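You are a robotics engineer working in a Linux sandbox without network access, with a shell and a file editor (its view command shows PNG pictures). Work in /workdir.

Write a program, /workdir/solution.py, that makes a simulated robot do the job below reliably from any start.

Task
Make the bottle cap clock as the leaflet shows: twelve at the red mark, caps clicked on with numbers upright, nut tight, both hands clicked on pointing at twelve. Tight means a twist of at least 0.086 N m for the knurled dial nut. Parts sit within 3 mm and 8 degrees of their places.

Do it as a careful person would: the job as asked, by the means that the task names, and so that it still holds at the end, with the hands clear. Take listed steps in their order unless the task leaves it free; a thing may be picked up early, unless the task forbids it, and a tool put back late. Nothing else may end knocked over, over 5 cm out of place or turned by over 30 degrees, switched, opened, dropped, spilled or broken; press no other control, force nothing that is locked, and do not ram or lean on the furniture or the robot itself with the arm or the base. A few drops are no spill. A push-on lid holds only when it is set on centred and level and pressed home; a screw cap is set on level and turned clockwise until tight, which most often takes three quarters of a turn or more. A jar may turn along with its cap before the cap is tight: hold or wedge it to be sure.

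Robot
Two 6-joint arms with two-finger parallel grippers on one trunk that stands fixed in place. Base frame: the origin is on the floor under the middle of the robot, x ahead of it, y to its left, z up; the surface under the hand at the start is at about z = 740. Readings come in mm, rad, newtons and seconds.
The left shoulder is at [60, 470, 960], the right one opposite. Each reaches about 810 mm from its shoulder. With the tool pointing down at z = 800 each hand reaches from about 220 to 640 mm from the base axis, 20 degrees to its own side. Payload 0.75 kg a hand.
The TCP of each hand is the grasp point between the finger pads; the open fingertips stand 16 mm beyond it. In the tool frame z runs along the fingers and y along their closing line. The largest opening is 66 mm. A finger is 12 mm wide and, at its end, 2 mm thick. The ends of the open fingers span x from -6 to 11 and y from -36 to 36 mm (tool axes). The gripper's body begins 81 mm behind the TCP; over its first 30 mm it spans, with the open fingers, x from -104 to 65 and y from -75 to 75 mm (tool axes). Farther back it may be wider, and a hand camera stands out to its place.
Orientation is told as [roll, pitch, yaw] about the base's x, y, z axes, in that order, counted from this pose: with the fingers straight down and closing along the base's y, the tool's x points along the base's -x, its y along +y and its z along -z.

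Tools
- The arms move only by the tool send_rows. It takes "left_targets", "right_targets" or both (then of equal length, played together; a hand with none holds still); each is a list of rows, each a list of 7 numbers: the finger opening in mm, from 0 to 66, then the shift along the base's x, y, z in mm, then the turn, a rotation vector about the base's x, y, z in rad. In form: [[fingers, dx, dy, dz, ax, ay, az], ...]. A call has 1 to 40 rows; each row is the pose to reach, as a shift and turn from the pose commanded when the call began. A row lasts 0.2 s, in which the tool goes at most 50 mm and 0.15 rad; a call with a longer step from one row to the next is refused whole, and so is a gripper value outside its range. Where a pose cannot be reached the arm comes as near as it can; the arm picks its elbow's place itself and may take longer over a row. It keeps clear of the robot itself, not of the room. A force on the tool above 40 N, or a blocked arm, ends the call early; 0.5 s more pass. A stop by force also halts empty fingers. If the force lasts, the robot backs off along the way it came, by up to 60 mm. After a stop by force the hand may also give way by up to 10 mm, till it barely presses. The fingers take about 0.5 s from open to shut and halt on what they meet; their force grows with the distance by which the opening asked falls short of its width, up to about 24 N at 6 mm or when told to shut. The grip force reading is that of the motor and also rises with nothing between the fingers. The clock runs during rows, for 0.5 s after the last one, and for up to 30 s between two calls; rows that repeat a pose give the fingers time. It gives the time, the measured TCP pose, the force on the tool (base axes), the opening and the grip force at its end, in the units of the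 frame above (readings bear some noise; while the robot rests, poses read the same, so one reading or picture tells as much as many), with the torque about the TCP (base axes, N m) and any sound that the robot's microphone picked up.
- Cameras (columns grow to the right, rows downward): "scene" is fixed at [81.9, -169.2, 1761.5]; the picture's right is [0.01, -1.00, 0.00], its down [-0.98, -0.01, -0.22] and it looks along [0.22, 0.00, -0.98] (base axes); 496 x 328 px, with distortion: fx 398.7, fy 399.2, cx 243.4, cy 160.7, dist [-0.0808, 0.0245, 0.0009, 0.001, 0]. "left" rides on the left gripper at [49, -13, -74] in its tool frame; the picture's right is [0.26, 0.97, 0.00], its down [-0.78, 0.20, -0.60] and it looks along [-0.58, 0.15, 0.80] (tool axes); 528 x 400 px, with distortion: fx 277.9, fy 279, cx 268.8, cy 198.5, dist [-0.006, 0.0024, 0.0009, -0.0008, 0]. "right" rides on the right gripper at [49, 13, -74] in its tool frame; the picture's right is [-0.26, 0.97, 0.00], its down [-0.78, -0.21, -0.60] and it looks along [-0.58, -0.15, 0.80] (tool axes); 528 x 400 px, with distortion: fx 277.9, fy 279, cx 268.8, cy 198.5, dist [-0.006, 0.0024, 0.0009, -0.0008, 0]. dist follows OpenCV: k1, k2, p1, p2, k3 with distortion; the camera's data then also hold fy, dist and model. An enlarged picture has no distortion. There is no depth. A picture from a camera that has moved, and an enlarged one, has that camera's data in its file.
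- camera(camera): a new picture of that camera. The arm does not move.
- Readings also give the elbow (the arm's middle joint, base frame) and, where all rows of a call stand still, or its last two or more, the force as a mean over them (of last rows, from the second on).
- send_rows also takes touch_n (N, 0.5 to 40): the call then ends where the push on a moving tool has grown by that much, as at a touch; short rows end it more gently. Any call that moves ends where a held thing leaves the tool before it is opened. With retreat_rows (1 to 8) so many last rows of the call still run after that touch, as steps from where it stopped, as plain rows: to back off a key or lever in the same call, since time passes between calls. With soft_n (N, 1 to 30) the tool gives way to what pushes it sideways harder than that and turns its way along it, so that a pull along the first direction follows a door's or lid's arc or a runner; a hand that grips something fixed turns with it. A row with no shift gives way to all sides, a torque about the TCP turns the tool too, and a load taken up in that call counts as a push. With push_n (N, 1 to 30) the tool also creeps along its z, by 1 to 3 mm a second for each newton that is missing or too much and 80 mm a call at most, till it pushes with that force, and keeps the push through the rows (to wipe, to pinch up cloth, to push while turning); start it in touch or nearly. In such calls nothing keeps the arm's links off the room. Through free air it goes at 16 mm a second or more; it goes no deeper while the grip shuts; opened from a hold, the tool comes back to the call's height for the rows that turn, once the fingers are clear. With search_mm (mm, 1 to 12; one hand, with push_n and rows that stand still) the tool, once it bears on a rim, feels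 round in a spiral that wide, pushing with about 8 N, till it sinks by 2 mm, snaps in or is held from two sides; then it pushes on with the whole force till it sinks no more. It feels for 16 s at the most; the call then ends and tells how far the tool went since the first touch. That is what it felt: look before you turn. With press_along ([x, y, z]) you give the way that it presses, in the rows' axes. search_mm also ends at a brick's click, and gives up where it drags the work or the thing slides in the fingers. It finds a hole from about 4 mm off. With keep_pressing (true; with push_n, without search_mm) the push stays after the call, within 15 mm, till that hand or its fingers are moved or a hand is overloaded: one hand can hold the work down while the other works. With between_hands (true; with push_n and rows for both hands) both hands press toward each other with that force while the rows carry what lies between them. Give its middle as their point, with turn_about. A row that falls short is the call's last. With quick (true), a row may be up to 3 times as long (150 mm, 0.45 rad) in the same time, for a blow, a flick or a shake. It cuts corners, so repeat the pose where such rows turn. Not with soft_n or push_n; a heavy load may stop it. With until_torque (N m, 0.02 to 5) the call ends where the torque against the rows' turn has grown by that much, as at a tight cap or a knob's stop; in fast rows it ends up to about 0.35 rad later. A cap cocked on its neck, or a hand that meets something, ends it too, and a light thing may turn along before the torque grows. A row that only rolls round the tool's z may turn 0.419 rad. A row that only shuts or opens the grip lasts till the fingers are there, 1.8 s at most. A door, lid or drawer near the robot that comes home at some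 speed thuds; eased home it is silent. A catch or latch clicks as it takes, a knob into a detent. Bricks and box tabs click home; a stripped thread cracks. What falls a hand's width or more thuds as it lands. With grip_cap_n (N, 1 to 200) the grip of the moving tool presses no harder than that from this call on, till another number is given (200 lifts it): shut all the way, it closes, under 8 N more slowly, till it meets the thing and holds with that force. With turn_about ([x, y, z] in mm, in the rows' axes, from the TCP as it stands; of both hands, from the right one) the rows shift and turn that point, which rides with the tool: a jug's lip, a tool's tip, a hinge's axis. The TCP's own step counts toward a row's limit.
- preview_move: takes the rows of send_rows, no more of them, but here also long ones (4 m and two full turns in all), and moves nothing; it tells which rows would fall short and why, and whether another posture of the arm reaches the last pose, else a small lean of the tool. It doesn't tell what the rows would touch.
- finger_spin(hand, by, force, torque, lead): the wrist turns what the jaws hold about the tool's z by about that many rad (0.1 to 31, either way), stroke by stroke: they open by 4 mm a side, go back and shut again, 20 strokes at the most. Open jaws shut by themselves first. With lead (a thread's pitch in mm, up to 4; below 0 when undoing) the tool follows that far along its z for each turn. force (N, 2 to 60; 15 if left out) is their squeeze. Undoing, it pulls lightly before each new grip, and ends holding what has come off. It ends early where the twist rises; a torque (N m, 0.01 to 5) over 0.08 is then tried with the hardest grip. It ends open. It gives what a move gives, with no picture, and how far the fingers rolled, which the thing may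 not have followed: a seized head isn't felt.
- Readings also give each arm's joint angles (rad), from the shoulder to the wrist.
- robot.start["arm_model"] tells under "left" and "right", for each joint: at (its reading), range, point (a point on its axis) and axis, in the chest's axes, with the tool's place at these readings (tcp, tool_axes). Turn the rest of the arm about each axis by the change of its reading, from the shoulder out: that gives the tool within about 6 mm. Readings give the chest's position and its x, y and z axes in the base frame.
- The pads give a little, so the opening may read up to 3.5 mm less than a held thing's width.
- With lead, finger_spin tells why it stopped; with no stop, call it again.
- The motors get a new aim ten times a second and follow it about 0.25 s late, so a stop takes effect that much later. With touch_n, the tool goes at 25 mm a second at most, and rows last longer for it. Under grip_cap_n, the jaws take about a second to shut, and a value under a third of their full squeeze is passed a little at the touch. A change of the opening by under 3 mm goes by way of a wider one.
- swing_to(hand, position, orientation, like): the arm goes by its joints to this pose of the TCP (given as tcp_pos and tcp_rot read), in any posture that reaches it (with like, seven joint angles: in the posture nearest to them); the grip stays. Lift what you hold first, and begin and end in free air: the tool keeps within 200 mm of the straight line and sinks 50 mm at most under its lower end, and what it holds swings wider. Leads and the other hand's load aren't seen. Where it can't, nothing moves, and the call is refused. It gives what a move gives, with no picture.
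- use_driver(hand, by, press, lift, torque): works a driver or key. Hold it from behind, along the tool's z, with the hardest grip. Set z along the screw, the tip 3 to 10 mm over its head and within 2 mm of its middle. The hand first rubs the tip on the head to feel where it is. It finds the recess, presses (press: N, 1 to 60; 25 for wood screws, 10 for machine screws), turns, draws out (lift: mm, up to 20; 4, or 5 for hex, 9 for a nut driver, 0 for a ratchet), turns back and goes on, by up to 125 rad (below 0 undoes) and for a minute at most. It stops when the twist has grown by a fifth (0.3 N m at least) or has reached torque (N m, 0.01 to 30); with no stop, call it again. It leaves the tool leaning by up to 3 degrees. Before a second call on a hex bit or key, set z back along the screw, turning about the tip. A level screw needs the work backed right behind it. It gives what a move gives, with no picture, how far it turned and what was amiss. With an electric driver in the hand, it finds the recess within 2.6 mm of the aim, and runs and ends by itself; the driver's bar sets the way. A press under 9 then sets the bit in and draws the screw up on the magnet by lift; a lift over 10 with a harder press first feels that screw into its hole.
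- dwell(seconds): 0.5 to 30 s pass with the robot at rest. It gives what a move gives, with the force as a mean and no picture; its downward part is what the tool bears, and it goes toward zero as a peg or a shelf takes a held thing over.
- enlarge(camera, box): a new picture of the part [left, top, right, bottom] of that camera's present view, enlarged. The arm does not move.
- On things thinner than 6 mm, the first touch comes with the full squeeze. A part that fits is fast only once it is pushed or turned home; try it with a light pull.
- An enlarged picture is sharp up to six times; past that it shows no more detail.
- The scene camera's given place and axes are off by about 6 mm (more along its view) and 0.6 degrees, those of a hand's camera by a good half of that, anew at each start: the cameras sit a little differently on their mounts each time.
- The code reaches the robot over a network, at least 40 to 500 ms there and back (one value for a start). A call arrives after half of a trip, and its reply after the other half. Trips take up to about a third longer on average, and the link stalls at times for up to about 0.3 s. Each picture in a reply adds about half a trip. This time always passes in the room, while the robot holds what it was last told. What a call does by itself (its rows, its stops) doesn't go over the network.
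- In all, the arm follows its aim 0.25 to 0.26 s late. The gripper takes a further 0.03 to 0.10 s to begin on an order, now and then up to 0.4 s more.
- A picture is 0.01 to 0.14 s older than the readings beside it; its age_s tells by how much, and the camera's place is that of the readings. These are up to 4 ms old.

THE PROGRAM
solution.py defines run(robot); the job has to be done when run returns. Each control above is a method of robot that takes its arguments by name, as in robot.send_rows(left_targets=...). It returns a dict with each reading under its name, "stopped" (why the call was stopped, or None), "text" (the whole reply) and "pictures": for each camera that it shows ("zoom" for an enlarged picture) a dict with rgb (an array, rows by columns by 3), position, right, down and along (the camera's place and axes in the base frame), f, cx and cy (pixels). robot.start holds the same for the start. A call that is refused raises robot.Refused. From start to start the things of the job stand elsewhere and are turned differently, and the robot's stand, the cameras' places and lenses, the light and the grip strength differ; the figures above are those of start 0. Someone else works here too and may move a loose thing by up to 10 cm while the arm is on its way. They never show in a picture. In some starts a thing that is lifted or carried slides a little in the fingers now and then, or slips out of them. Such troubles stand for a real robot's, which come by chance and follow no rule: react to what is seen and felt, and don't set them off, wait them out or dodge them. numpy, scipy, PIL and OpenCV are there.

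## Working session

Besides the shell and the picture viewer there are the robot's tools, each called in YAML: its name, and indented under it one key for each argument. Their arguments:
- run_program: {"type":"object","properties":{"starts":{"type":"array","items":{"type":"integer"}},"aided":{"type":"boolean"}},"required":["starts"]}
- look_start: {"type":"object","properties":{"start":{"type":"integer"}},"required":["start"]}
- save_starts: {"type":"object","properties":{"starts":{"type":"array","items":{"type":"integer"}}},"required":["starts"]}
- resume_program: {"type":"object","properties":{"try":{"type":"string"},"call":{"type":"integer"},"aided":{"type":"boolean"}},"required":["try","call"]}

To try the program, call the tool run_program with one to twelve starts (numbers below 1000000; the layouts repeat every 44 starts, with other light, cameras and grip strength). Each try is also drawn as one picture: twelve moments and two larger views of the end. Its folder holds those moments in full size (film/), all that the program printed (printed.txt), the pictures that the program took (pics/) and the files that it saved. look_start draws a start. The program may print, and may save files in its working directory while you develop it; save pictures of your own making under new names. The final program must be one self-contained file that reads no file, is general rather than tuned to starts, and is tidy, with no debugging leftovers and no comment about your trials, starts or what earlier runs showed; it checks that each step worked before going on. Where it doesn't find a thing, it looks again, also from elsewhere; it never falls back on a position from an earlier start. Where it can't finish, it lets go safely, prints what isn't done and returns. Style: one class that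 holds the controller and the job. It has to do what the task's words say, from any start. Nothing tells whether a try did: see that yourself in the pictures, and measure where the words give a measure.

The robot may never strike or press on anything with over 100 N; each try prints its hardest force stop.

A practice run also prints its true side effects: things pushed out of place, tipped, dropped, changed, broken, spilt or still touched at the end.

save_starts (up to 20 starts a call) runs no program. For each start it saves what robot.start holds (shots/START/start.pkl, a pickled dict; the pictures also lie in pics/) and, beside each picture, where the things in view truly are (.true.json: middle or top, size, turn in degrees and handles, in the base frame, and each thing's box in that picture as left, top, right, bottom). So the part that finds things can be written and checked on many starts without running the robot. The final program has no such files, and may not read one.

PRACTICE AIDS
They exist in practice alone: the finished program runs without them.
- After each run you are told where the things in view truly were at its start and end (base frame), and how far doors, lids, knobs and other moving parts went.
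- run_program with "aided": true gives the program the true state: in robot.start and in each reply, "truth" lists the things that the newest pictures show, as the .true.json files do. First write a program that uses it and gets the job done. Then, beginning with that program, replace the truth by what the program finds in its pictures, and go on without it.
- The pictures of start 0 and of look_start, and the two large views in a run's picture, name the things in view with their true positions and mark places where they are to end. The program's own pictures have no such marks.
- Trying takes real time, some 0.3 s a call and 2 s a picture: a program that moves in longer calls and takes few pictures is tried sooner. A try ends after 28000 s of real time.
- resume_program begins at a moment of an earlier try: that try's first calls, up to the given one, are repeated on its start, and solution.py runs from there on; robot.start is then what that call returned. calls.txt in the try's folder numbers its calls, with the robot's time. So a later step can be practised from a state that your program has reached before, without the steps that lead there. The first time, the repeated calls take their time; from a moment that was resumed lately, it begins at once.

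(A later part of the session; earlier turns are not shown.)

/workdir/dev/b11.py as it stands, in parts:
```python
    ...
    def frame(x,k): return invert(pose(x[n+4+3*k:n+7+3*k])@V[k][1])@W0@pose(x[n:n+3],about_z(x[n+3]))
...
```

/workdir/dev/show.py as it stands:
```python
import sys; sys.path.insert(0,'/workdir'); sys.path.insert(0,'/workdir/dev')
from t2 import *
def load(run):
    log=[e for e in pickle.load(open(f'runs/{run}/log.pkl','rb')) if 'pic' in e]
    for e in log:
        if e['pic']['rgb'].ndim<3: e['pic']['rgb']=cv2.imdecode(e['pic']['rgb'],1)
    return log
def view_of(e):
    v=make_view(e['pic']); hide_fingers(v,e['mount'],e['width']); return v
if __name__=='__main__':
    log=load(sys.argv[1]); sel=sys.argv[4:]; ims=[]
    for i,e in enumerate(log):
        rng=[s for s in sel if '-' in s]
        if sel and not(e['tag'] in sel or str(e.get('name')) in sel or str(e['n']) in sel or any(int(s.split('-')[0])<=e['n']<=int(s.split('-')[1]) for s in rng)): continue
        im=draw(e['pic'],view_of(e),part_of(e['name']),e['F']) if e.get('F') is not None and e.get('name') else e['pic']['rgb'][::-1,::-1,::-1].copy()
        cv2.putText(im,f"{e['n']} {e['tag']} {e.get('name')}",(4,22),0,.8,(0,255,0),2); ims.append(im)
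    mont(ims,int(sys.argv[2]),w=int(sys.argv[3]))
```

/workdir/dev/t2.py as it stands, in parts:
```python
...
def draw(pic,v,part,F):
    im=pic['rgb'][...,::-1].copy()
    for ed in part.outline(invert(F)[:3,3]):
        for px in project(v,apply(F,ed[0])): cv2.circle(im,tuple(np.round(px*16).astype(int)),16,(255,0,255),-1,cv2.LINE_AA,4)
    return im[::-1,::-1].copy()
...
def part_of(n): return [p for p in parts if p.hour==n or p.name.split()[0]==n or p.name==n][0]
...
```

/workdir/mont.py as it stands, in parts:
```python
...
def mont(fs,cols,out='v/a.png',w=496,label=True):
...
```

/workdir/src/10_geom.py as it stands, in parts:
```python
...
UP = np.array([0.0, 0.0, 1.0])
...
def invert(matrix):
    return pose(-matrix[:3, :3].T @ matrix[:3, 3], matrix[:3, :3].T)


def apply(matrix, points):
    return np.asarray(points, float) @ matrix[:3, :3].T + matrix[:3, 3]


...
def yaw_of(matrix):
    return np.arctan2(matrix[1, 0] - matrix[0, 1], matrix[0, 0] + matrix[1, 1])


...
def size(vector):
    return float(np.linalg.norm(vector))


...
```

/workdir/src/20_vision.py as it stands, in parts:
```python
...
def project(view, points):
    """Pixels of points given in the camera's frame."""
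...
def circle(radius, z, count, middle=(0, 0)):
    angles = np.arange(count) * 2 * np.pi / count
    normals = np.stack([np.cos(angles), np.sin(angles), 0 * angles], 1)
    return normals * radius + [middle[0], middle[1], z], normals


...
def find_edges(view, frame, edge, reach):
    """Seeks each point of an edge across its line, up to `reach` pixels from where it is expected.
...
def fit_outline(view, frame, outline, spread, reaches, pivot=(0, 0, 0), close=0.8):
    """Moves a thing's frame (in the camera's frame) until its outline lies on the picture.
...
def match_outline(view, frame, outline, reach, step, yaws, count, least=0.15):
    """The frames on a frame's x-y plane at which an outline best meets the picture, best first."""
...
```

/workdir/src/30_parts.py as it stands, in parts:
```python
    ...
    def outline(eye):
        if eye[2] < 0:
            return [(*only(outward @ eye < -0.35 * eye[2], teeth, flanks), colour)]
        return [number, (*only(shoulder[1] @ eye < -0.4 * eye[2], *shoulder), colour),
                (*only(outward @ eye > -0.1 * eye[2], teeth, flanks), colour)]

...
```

View /workdir/v/a.png

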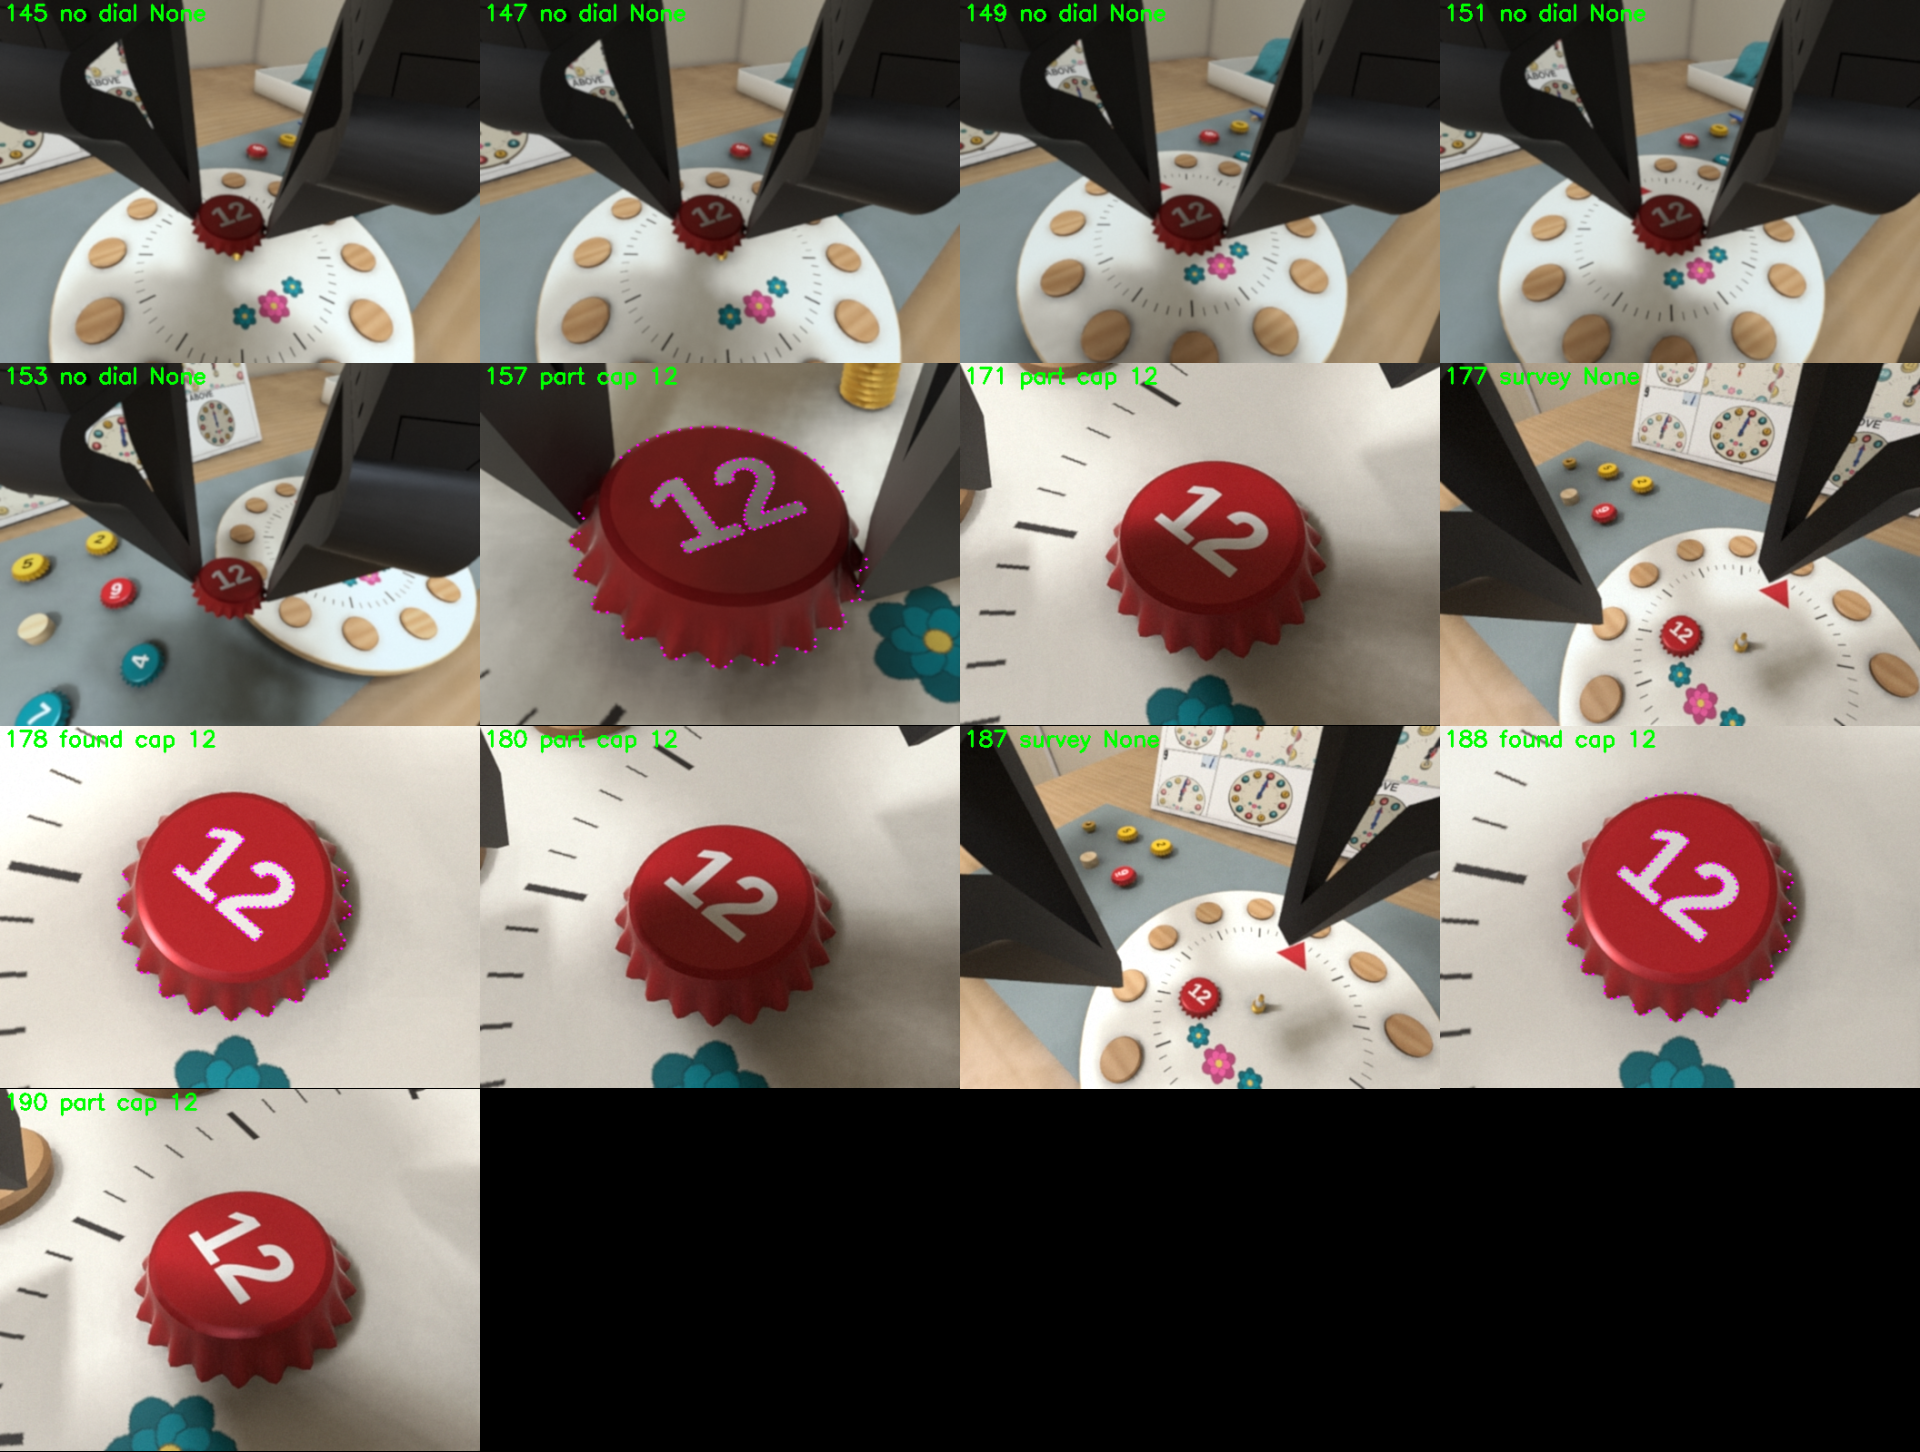

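```bash
cd /workdir && cat > dev/t10.py <<'E'
from show import *
log=load('021_start164'); ims=[]
for e in log:
    if e['n'] in (171,180,190):
        v=view_of(e); p=part_of(e['name']); frame=invert(e['C'])@e['expected']
        ims.append(draw(e['pic'],v,p,frame))
        print(e['n'],frame[:3,3],v.focal)
        step=.1; yaws=np.arange(-3,4)*step
        starts=match_outline(v,frame,p.outline,11,0.5,yaws,2)
        for s in [frame]+starts:
            print('  start',(invert(frame)@s)[:3,3],yaw_of(invert(frame)@s))
            scale=v.focal[0]/s[2,3]
            reaches=[max(2.0, round(scale * width)) for width in (1.6, 1.2, 0.8, 0.4, 0.25, 0.2)]
            f=fit_outline(v,s,p.outline,[2,2,6,.04,.04,.05],reaches,close=max(.7,scale*.15))
            print('   ',f.counts,f.share,(invert(frame)@f.frame)[:3,3],[len(x[0]) for x in p.outline(invert(f.frame)[:3,3])])
        ims.append(draw(e['pic'],v,p,f.frame))
        ims.append((np.dstack([v.hidden]*3)*255).astype(np.uint8)[::-1,::-1].copy())
mont(ims,3,w=500)
E
cd /workdir && python3 dev/t10.py
```

```text
171 [ -5.84 -36.64 104.07] [796.8 796.8]
  start [0. 0. 0.] 0.0
    [(87, 108), (20, 20), (44, 46)] 0.867816091954023 [ 1.32 -1.23 -0.18] [108, 20, 46]
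  start [ 1.5 -1.5  0. ] 0.0
    [(87, 108), (20, 20), (44, 46)] 0.867816091954023 [ 1.32 -1.23 -0.18] [108, 20, 46]
  start [ 1.  -9.5  0. ] -0.19999999999999998
    [(16, 108), (2, 19), (2, 45)] 0.11627906976744186 [ 1.6  -9.04 -1.5 ] [108, 19, 45]
180 [ -6.34 -37.01 103.66] [796.8 796.8]
  start [0. 0. 0.] 0.0
    [(88, 108), (20, 20), (42, 46)] 0.8620689655172413 [-0.08 -0.27 -0.35] [108, 20, 46]
  start [-0.  -0.5  0. ] 0.0
    [(88, 108), (20, 20), (43, 46)] 0.867816091954023 [-0.08 -0.27 -0.35] [108, 20, 46]
  start [-1.  -8.5  0. ] -0.30000000000000004
    [(19, 108), (3, 18), (3, 47)] 0.14450867052023122 [-0.33 -7.94 -1.72] [108, 18, 47]
190 [ -7.38 -38.71 100.6 ] [769.7 769.7]
  start [0. 0. 0.] 0.0
    [(86, 108), (22, 22), (42, 44)] 0.8620689655172413 [-0.24 -0.41 -0.35] [108, 22, 44]
  start [-0.5 -0.5  0. ] 0.0
    [(87, 108), (22, 22), (42, 44)] 0.867816091954023 [-0.25 -0.42 -0.34] [108, 22, 44]
  start [ -0.5 -10.    0. ] -0.09999999999999999
    [(18, 108), (1, 21), (4, 45)] 0.13218390804597702 [-0.04 -8.74 -1.55] [108, 21, 46]
```

View /workdir/v/a.png

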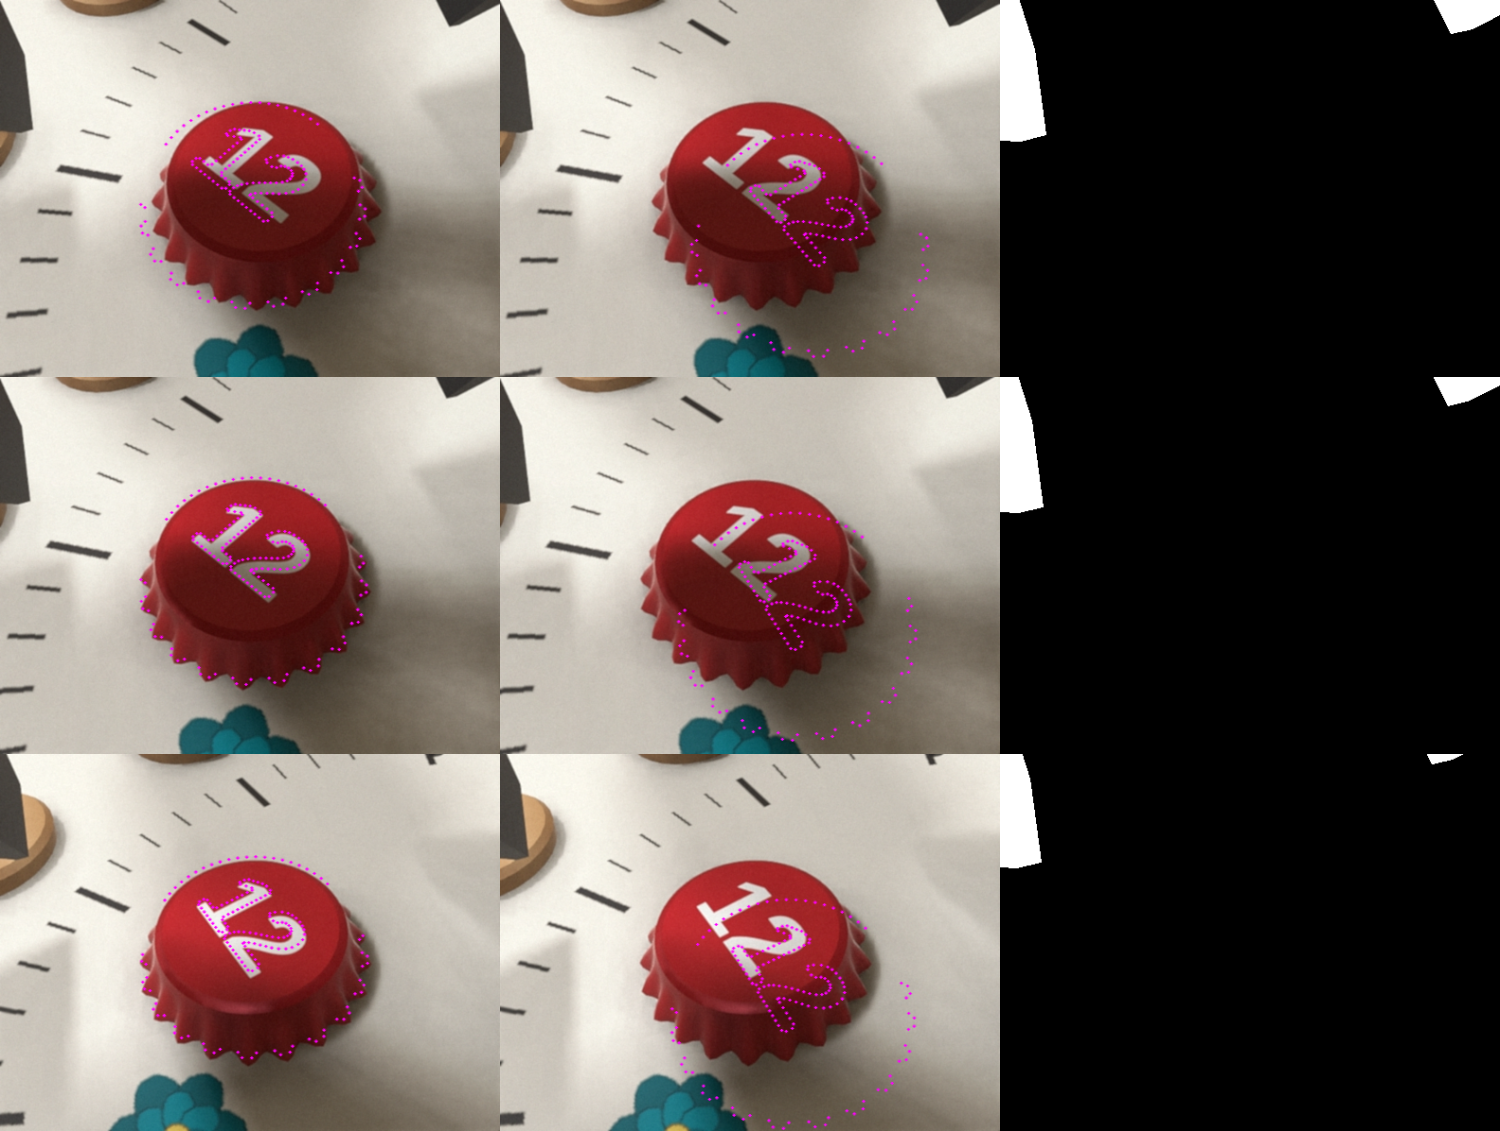

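```bash
cd /workdir && cat > dev/t11.py <<'E'
from show import *
import glob,collections
R=collections.defaultdict(list); res=collections.defaultdict(list)
for r in sorted(glob.glob('runs/021_*')):
    log=load(r[5:])
    for e in log:
        if e.get('name') and e['name'].startswith('cap') and e.get('F') is not None:
            R[e['name']].append(e['counts'][0][0]/e['counts'][0][1])
            if e['name'] in('cap 12','cap 10','cap 11') and e['F'][2,3]<135:
                v=view_of(e); p=part_of(e['name']); ed=p.outline(invert(e['F'])[:3,3])[0]
                if len(ed[0])<60: continue
                px,ac,seen,found=find_edges(v,e['F'],ed,4)
                d=((px-project(v,apply(e['F'],ed[0])))*ac).sum(1)
                sc=np.abs(((project(v,apply(e['F'],ed[0]+.1*ed[1]))-project(v,apply(e['F'],ed[0])))*ac).sum(1))/.1
                res[e['name']].append(np.where(found,d/sc,np.nan))
        elif e.get('name') and e.get('F') is None and e['tag']=='part' : R['none '+e['name']].append(r[-3:]+':'+str(e['n']))
for k,v in sorted(R.items()): print(k,len(v),v if k[0]=='n' else np.percentile(v,[0,5,25,50]))
ims=[]
for k,v in res.items():
    v=np.array(v); m=np.nanmedian(v,0); ed=part_of(k).outline(100*UP)[0]
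    im=np.full((600,600,3),255,np.uint8)
    for p,n,d,f in zip(ed[0],ed[1],m,np.isnan(v).mean(0)):
        a=(300-p[1]*30,300-p[0]*30); b=(300-(p[1]+n[1]*d*5)*30,300-(p[0]+n[0]*d*5)*30)
        cv2.circle(im,tuple(map(int,a)),3,(0,0,int(255*f)),-1); cv2.line(im,tuple(map(int,a)),tuple(map(int,np.nan_to_num(b))),(0,0,255),2)
    ims.append(im); print(k,np.nanmean(m),np.nanstd(m))
mont(ims,3,w=600)
E
python3 dev/t11.py
```

```text
cap 1 52 [1. 1. 1. 1.]
cap 10 57 [0.98 0.99 1.   1.  ]
cap 11 72 [0.98 0.99 1.   1.  ]
cap 12 79 [0.85 0.87 0.95 1.  ]
cap 2 71 [0.87 1.   1.   1.  ]
cap 3 49 [1. 1. 1. 1.]
cap 4 51 [0.97 0.99 1.   1.  ]
cap 5 52 [1. 1. 1. 1.]
cap 6 52 [0.98 0.99 1.   1.  ]
cap 7 49 [0.96 1.   1.   1.  ]
cap 8 54 [1. 1. 1. 1.]
cap 9 52 [0.95 1.   1.   1.  ]
none cap 1 1 ['143:50']
none cap 12 14 ['143:943', '164:171', '164:180', '164:190', '164:200', '164:210', '164:220', '164:230', '164:240', '164:250', '164:259', '164:268', '164:277', '164:286']
none cap 2 2 ['164:61', '164:102']
none cap 4 2 ['136:467', '136:478']
none hour hand 29 ['135:105', '135:106', '135:111', '135:118', '135:119', '135:120', '135:121', '135:126', '136:77', '143:55', '143:56', '143:62', '143:63', '143:64', '143:65', '143:72', '143:73', '144:67', '144:68', '145:102', '145:103', '152:64', '152:65', '152:70', '152:71', '152:79', '152:80', '164:66', '164:67']
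none minute hand 2 ['135:1407', '152:1196']
cap 12 0.016763076650500374 0.04111078494322533
cap 10 0.008420129395745416 0.025190259023700933Traceback (most recent call last):
  File "/workdir/dev/t11.py", line 20, in <module>
    v=np.array(v); m=np.nanmedian(v,0); ed=part_of(k).outline(100*UP)[0]
ValueError: setting an array element with a sequence. The requested array has an inhomogeneous shape after 1 dimensions. The detected shape was (58,) + inhomogeneous part.
```

View /workdir/v/a.png

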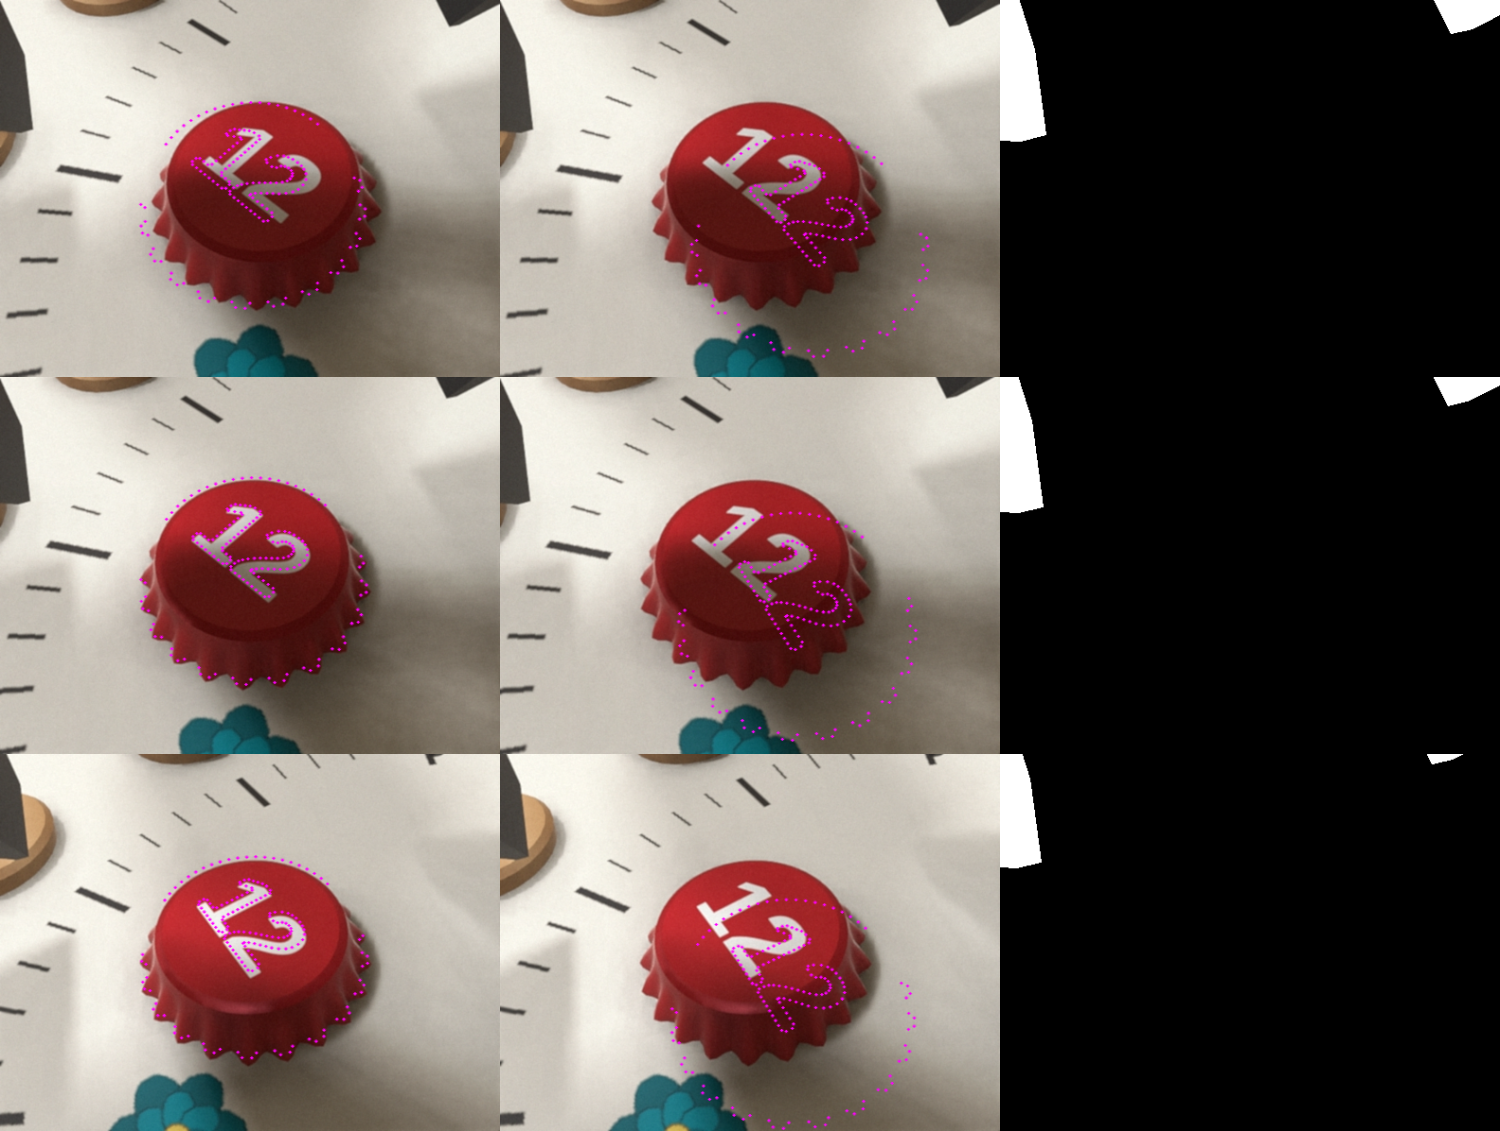

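```bash
cd /workdir && cat > dev/t12.py <<'E'
from show import *
ims=[]
for r,ns in (('021_start164',(171,190,178)),('021_start143',(943,)),('021_start136',(467,478))):
  for e in load(r):
    if e['n'] in ns and e.get('name'):
        v=view_of(e); p=part_of(e['name']); s=invert(e['C'])@e['expected'] if e['F'] is None else e['F']
        scale=v.focal[0]/s[2,3]
        reaches=[max(2.0, round(scale * width)) for width in (1.6, 1.2, 0.8, 0.4, 0.25, 0.2)]
        f=fit_outline(v,s,p.outline,[2,2,6,.04,.04,.05],reaches,close=max(.7,scale*.15)); print(r,e['n'],f.counts,scale,reaches)
        K=3; im=cv2.resize(e['pic']['rgb'][...,::-1],None,fx=K,fy=K,interpolation=cv2.INTER_CUBIC)
        for ed in p.outline(invert(f.frame)[:3,3]):
            px,ac,seen,found=find_edges(v,f.frame,ed,reaches[-1]); m=project(v,apply(f.frame,ed[0]))
            for a,b,fo in zip(m,px,found):
                ok=fo and size(a-b)<max(.7,scale*.15)
                cv2.circle(im,tuple(((a+.5)*K).astype(int)),2,(0,255,0) if ok else (255,0,0) if fo else (0,255,255),-1)
        c=((project(v,f.frame[:3,3])+.5)*K).astype(int); h=int(scale*19*K)
        im=cv2.copyMakeBorder(im,h,h,h,h,0)[c[1]:c[1]+2*h,c[0]:c[0]+2*h][::-1,::-1].copy(); ims.append(cv2.resize(im,(640,640)))
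mont(ims,3,w=640)
E
python3 dev/t12.py
```

```text
021_start164 171 [(87, 108), (20, 20), (44, 46)] 7.65628726932488 [12, 9, 6, 3, 2.0, 2.0]
021_start164 178 [(98, 108), (0, 5), (48, 49)] 8.205069615683314 [13, 10, 7, 3, 2.0, 2.0]
021_start164 190 [(86, 108), (22, 22), (42, 44)] 7.651075458283956 [12, 9, 6, 3, 2.0, 2.0]
021_start143 943 [(90, 108), (15, 15), (44, 46)] 9.090332923191966 [15, 11, 7, 4, 2.0, 2.0]
021_start136 467 [(44, 65), (24, 24), (40, 44)] 7.71513592890768 [12, 9, 6, 3, 2.0, 2.0]
021_start136 478 [(44, 65), (24, 24), (39, 44)] 7.783731169369632 [12, 9, 6, 3, 2.0, 2.0]
```

View /workdir/v/a.png

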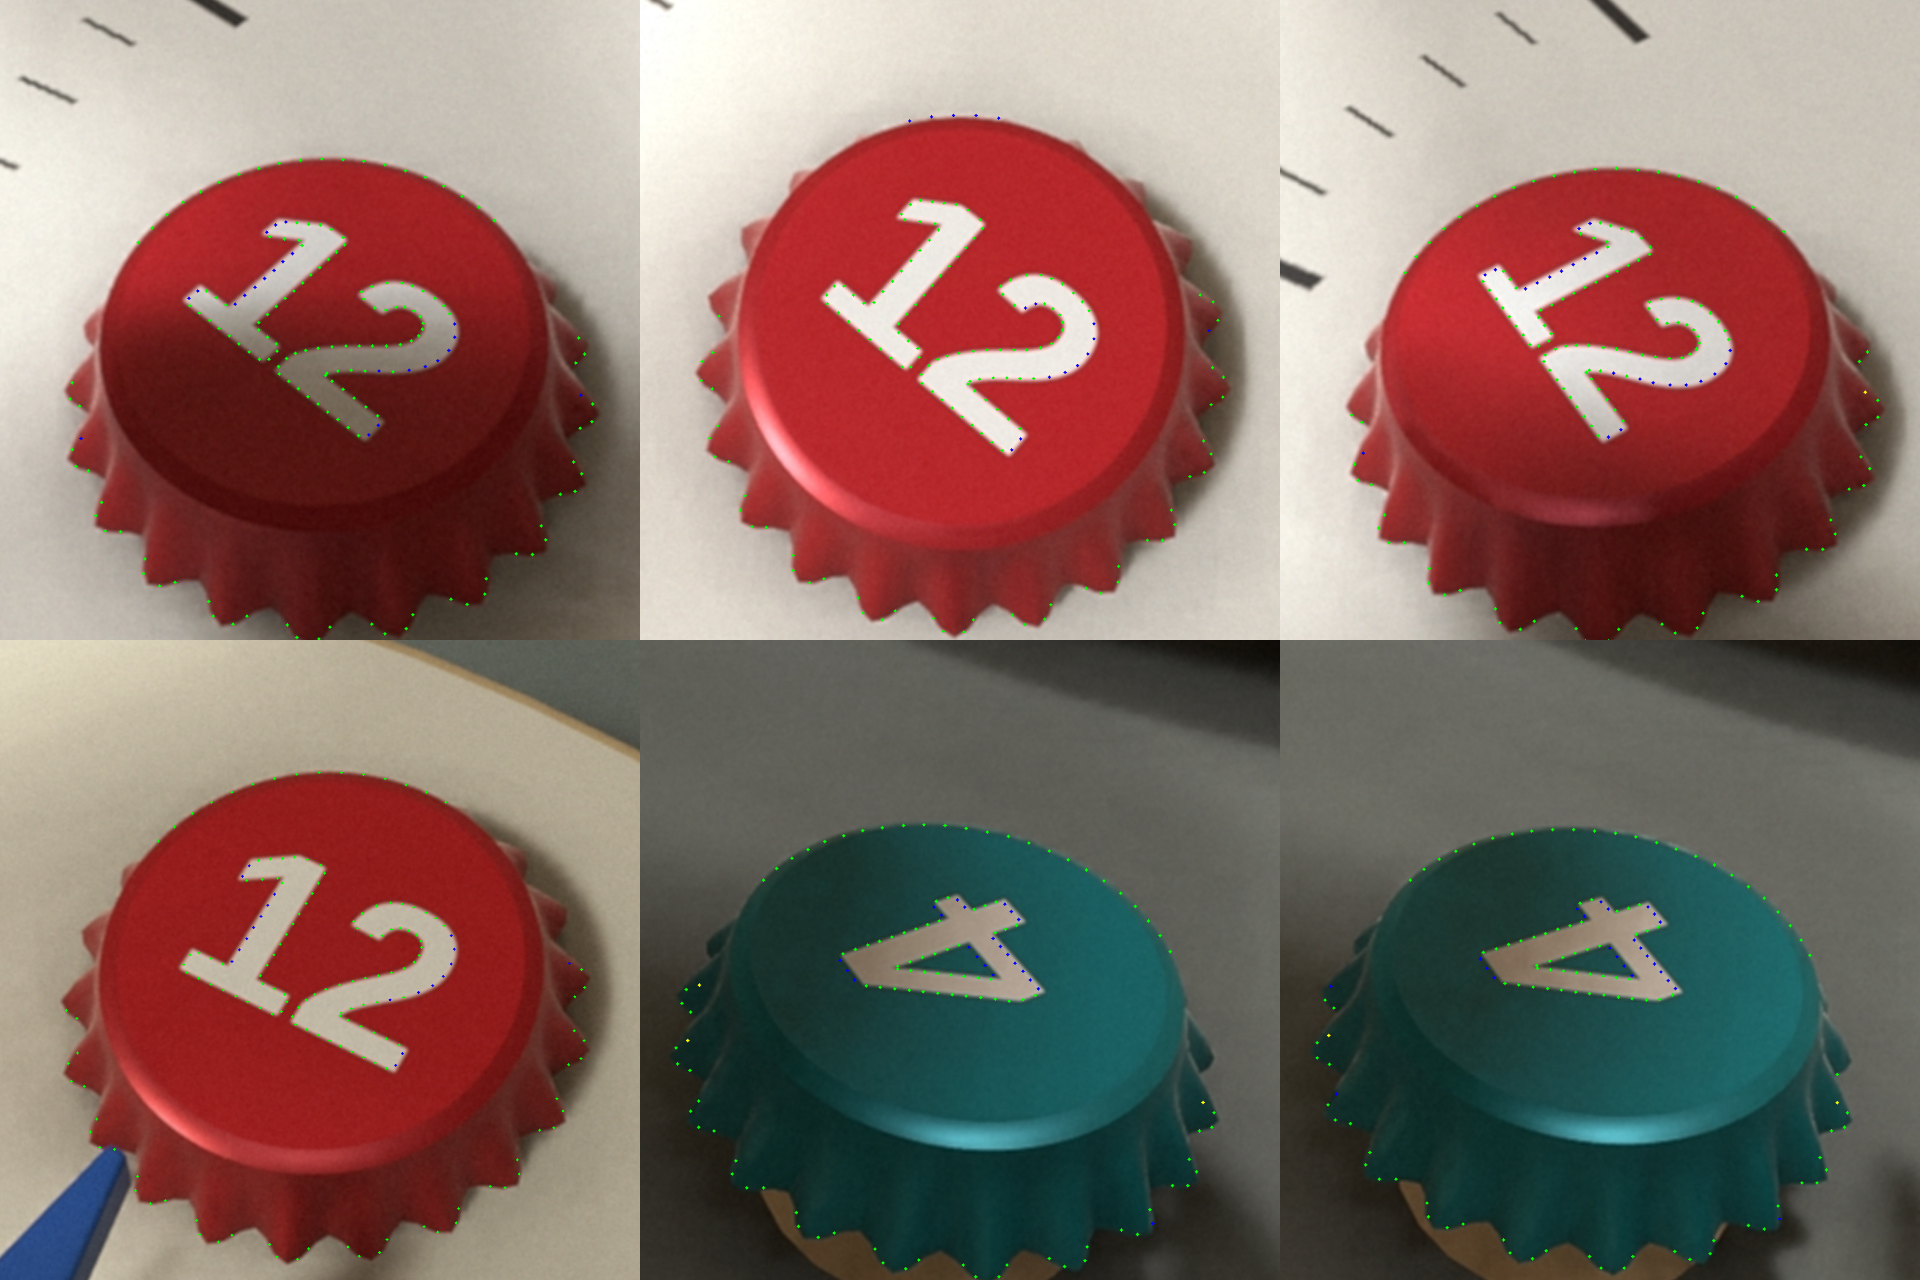

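```bash
cd /workdir && cat > dev/t13.py <<'E'
from show import *
import glob,collections,solution
res=collections.defaultdict(list)
for r in sorted(glob.glob('runs/021_*')):
    for e in load(r[5:]):
        if e.get('name') in('cap 12','cap 10','cap 11') and e.get('F') is not None and e['F'][2,3]<135:
            v=view_of(e); p=part_of(e['name']); ed=p.outline(invert(e['F'])[:3,3])[0]
            if invert(e['F'])[2,3]<0: continue
            px,ac,seen,found=find_edges(v,e['F'],ed,4)
            m=project(v,apply(e['F'],ed[0])); d=((px-m)*ac).sum(1)
            J=np.stack([((project(v,apply(e['F'],ed[0]+.1*u))-m)*ac).sum(1)/.1 for u in (np.eye(3)[0],np.eye(3)[1],ed[1])],1)
            left=ed[0][:,1]>0.1
            A=np.c_[J[:,0]*left,J[:,1]*left,J[:,0]*~left,J[:,1]*~left,J[:,2]]
            res[e['name']].append(np.linalg.lstsq(A[found],d[found],rcond=None)[0])
for k,v in res.items(): print(k,np.median(v,0).round(3).tolist(),np.std(v,0).round(3).tolist())
E
python3 dev/t13.py; grep -n -A45 "===== cap 4" runs/021_start136/trace.txt | cut -c1-200
```

```text
cap 12 [0.031, 0.053, -0.007, -0.022, 0.016] [0.016, 0.044, 0.014, 0.054, 0.022]
cap 10 [0.017, 0.035, -0.021, -0.003, 0.007] [0.027, 0.033, 0.013, 0.012, 0.012]
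cap 11 [-0.003, 0.022, -0.007, -0.002, -0.033] [0.032, 0.04, 0.02, 0.012, 0.012]
182:833s #464 ===== cap 4
183-833s #464 bring [413.95 -22.31] [413.95 -22.31] 0.0 0.0 False
184-833s #464 plan cap 4 left 0.6 -78.63
185-844s #467 SETBACK the cap 4 is not where it was
186-866s #476 found cap 4 [401.8  153.55 761.95] 0.0
187-866s #476 survey left [403.41 153.08 774.22] []
188-866s #476 plan cap 4 left 0.6 -78.9
189-874s #478 SETBACK the cap 4 is not where it was
190-896s #487 found cap 4 [401.97 153.7  761.83] 0.0
191-896s #487 survey left [401.8  153.55 774.22] []
192-896s #487 plan cap 4 left 0.6 -78.9
193-904s #489   seen 22 [-1.37  0.85  0.56] 0.01
194-912s #495   seen 0 [-0.3  -0.07  0.2 ] 0.01
195-914s #496   at grip [-0.   -0.62  0.3 ]
196-915s #497   width 30.2
197-922s #500   dial [-1.56  1.81  0.01]
198-922s #501   held 30.2 True [-0.25  0.45  1.05] [-2.94  1.04 -0.59]
199-936s #511   dial [-0.66  0.85  0.08]
200-936s #512   held 30.2 True [ 0.01 -0.03 -0.03] [ 0.09  0.04 -0.09]
201-936s #512   hover [0.02 0.31 4.77]
202-939s #513    down [ 0.08 -1.75  3.01]
203-941s #514    down [ 0.05 -1.62  3.05]
204-942s #515    down [ 0.03 -1.54  3.03]
205-946s #519   result [0.82 1.24 2.41] [ 0.38 -0.13  0.4 ] False
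206-962s #525    down [0.75 0.49 1.5 ]
207-964s #526    down [-0.    0.81 -1.06]
208-966s #527    push 8 [ 0.37  1.27 -2.06]
209-  [528] send_rows ['heard: snap']
210-967s #528    push 14 [ 0.74  1.49 -3.14]
211-970s #532   result [ 0.27  0.1  -0.72] [-0.84 -0.39  0.23] True
212-970s #532 ===== cap 5
213-970s #532 bring [413.39 -20.37] [413.39 -20.37] 0.0 0.0 False
214-970s #532 hand over cap 5 left 0.0 80.63
215-982s #536   seen 22 [-3.62 -0.26  1.7 ] 0.0
216-988s #540   seen 0 [-0.09 -0.1   0.64] 0.0
217-1005s #552   unsettled [-0.64  0.43 -0.03]
218-1005s #552   at grip [-0.64  0.43 -0.23]
219-1006s #553   width 30.4
220-1019s #558   held 30.2 True [-1.6   0.45 -1.06] [ 2.74 -0.93 -0.29]
221-1026s #562    down [ 1.16 -1.81  3.45]
222-1027s #563    down [ 0.97 -1.63  2.07]
223-1029s #564    down [ 1.24 -1.97  2.15]
224-1031s #565    down [ 0.74 -1.32  2.06]
225-1034s #567 plan cap 5 right 0.15 20.75
226-1046s #571   seen 22 [ 0.79 -0.93  0.77] 0.02
227-1054s #577   seen 0 [-0.41  0.12  0.91] 0.02
```

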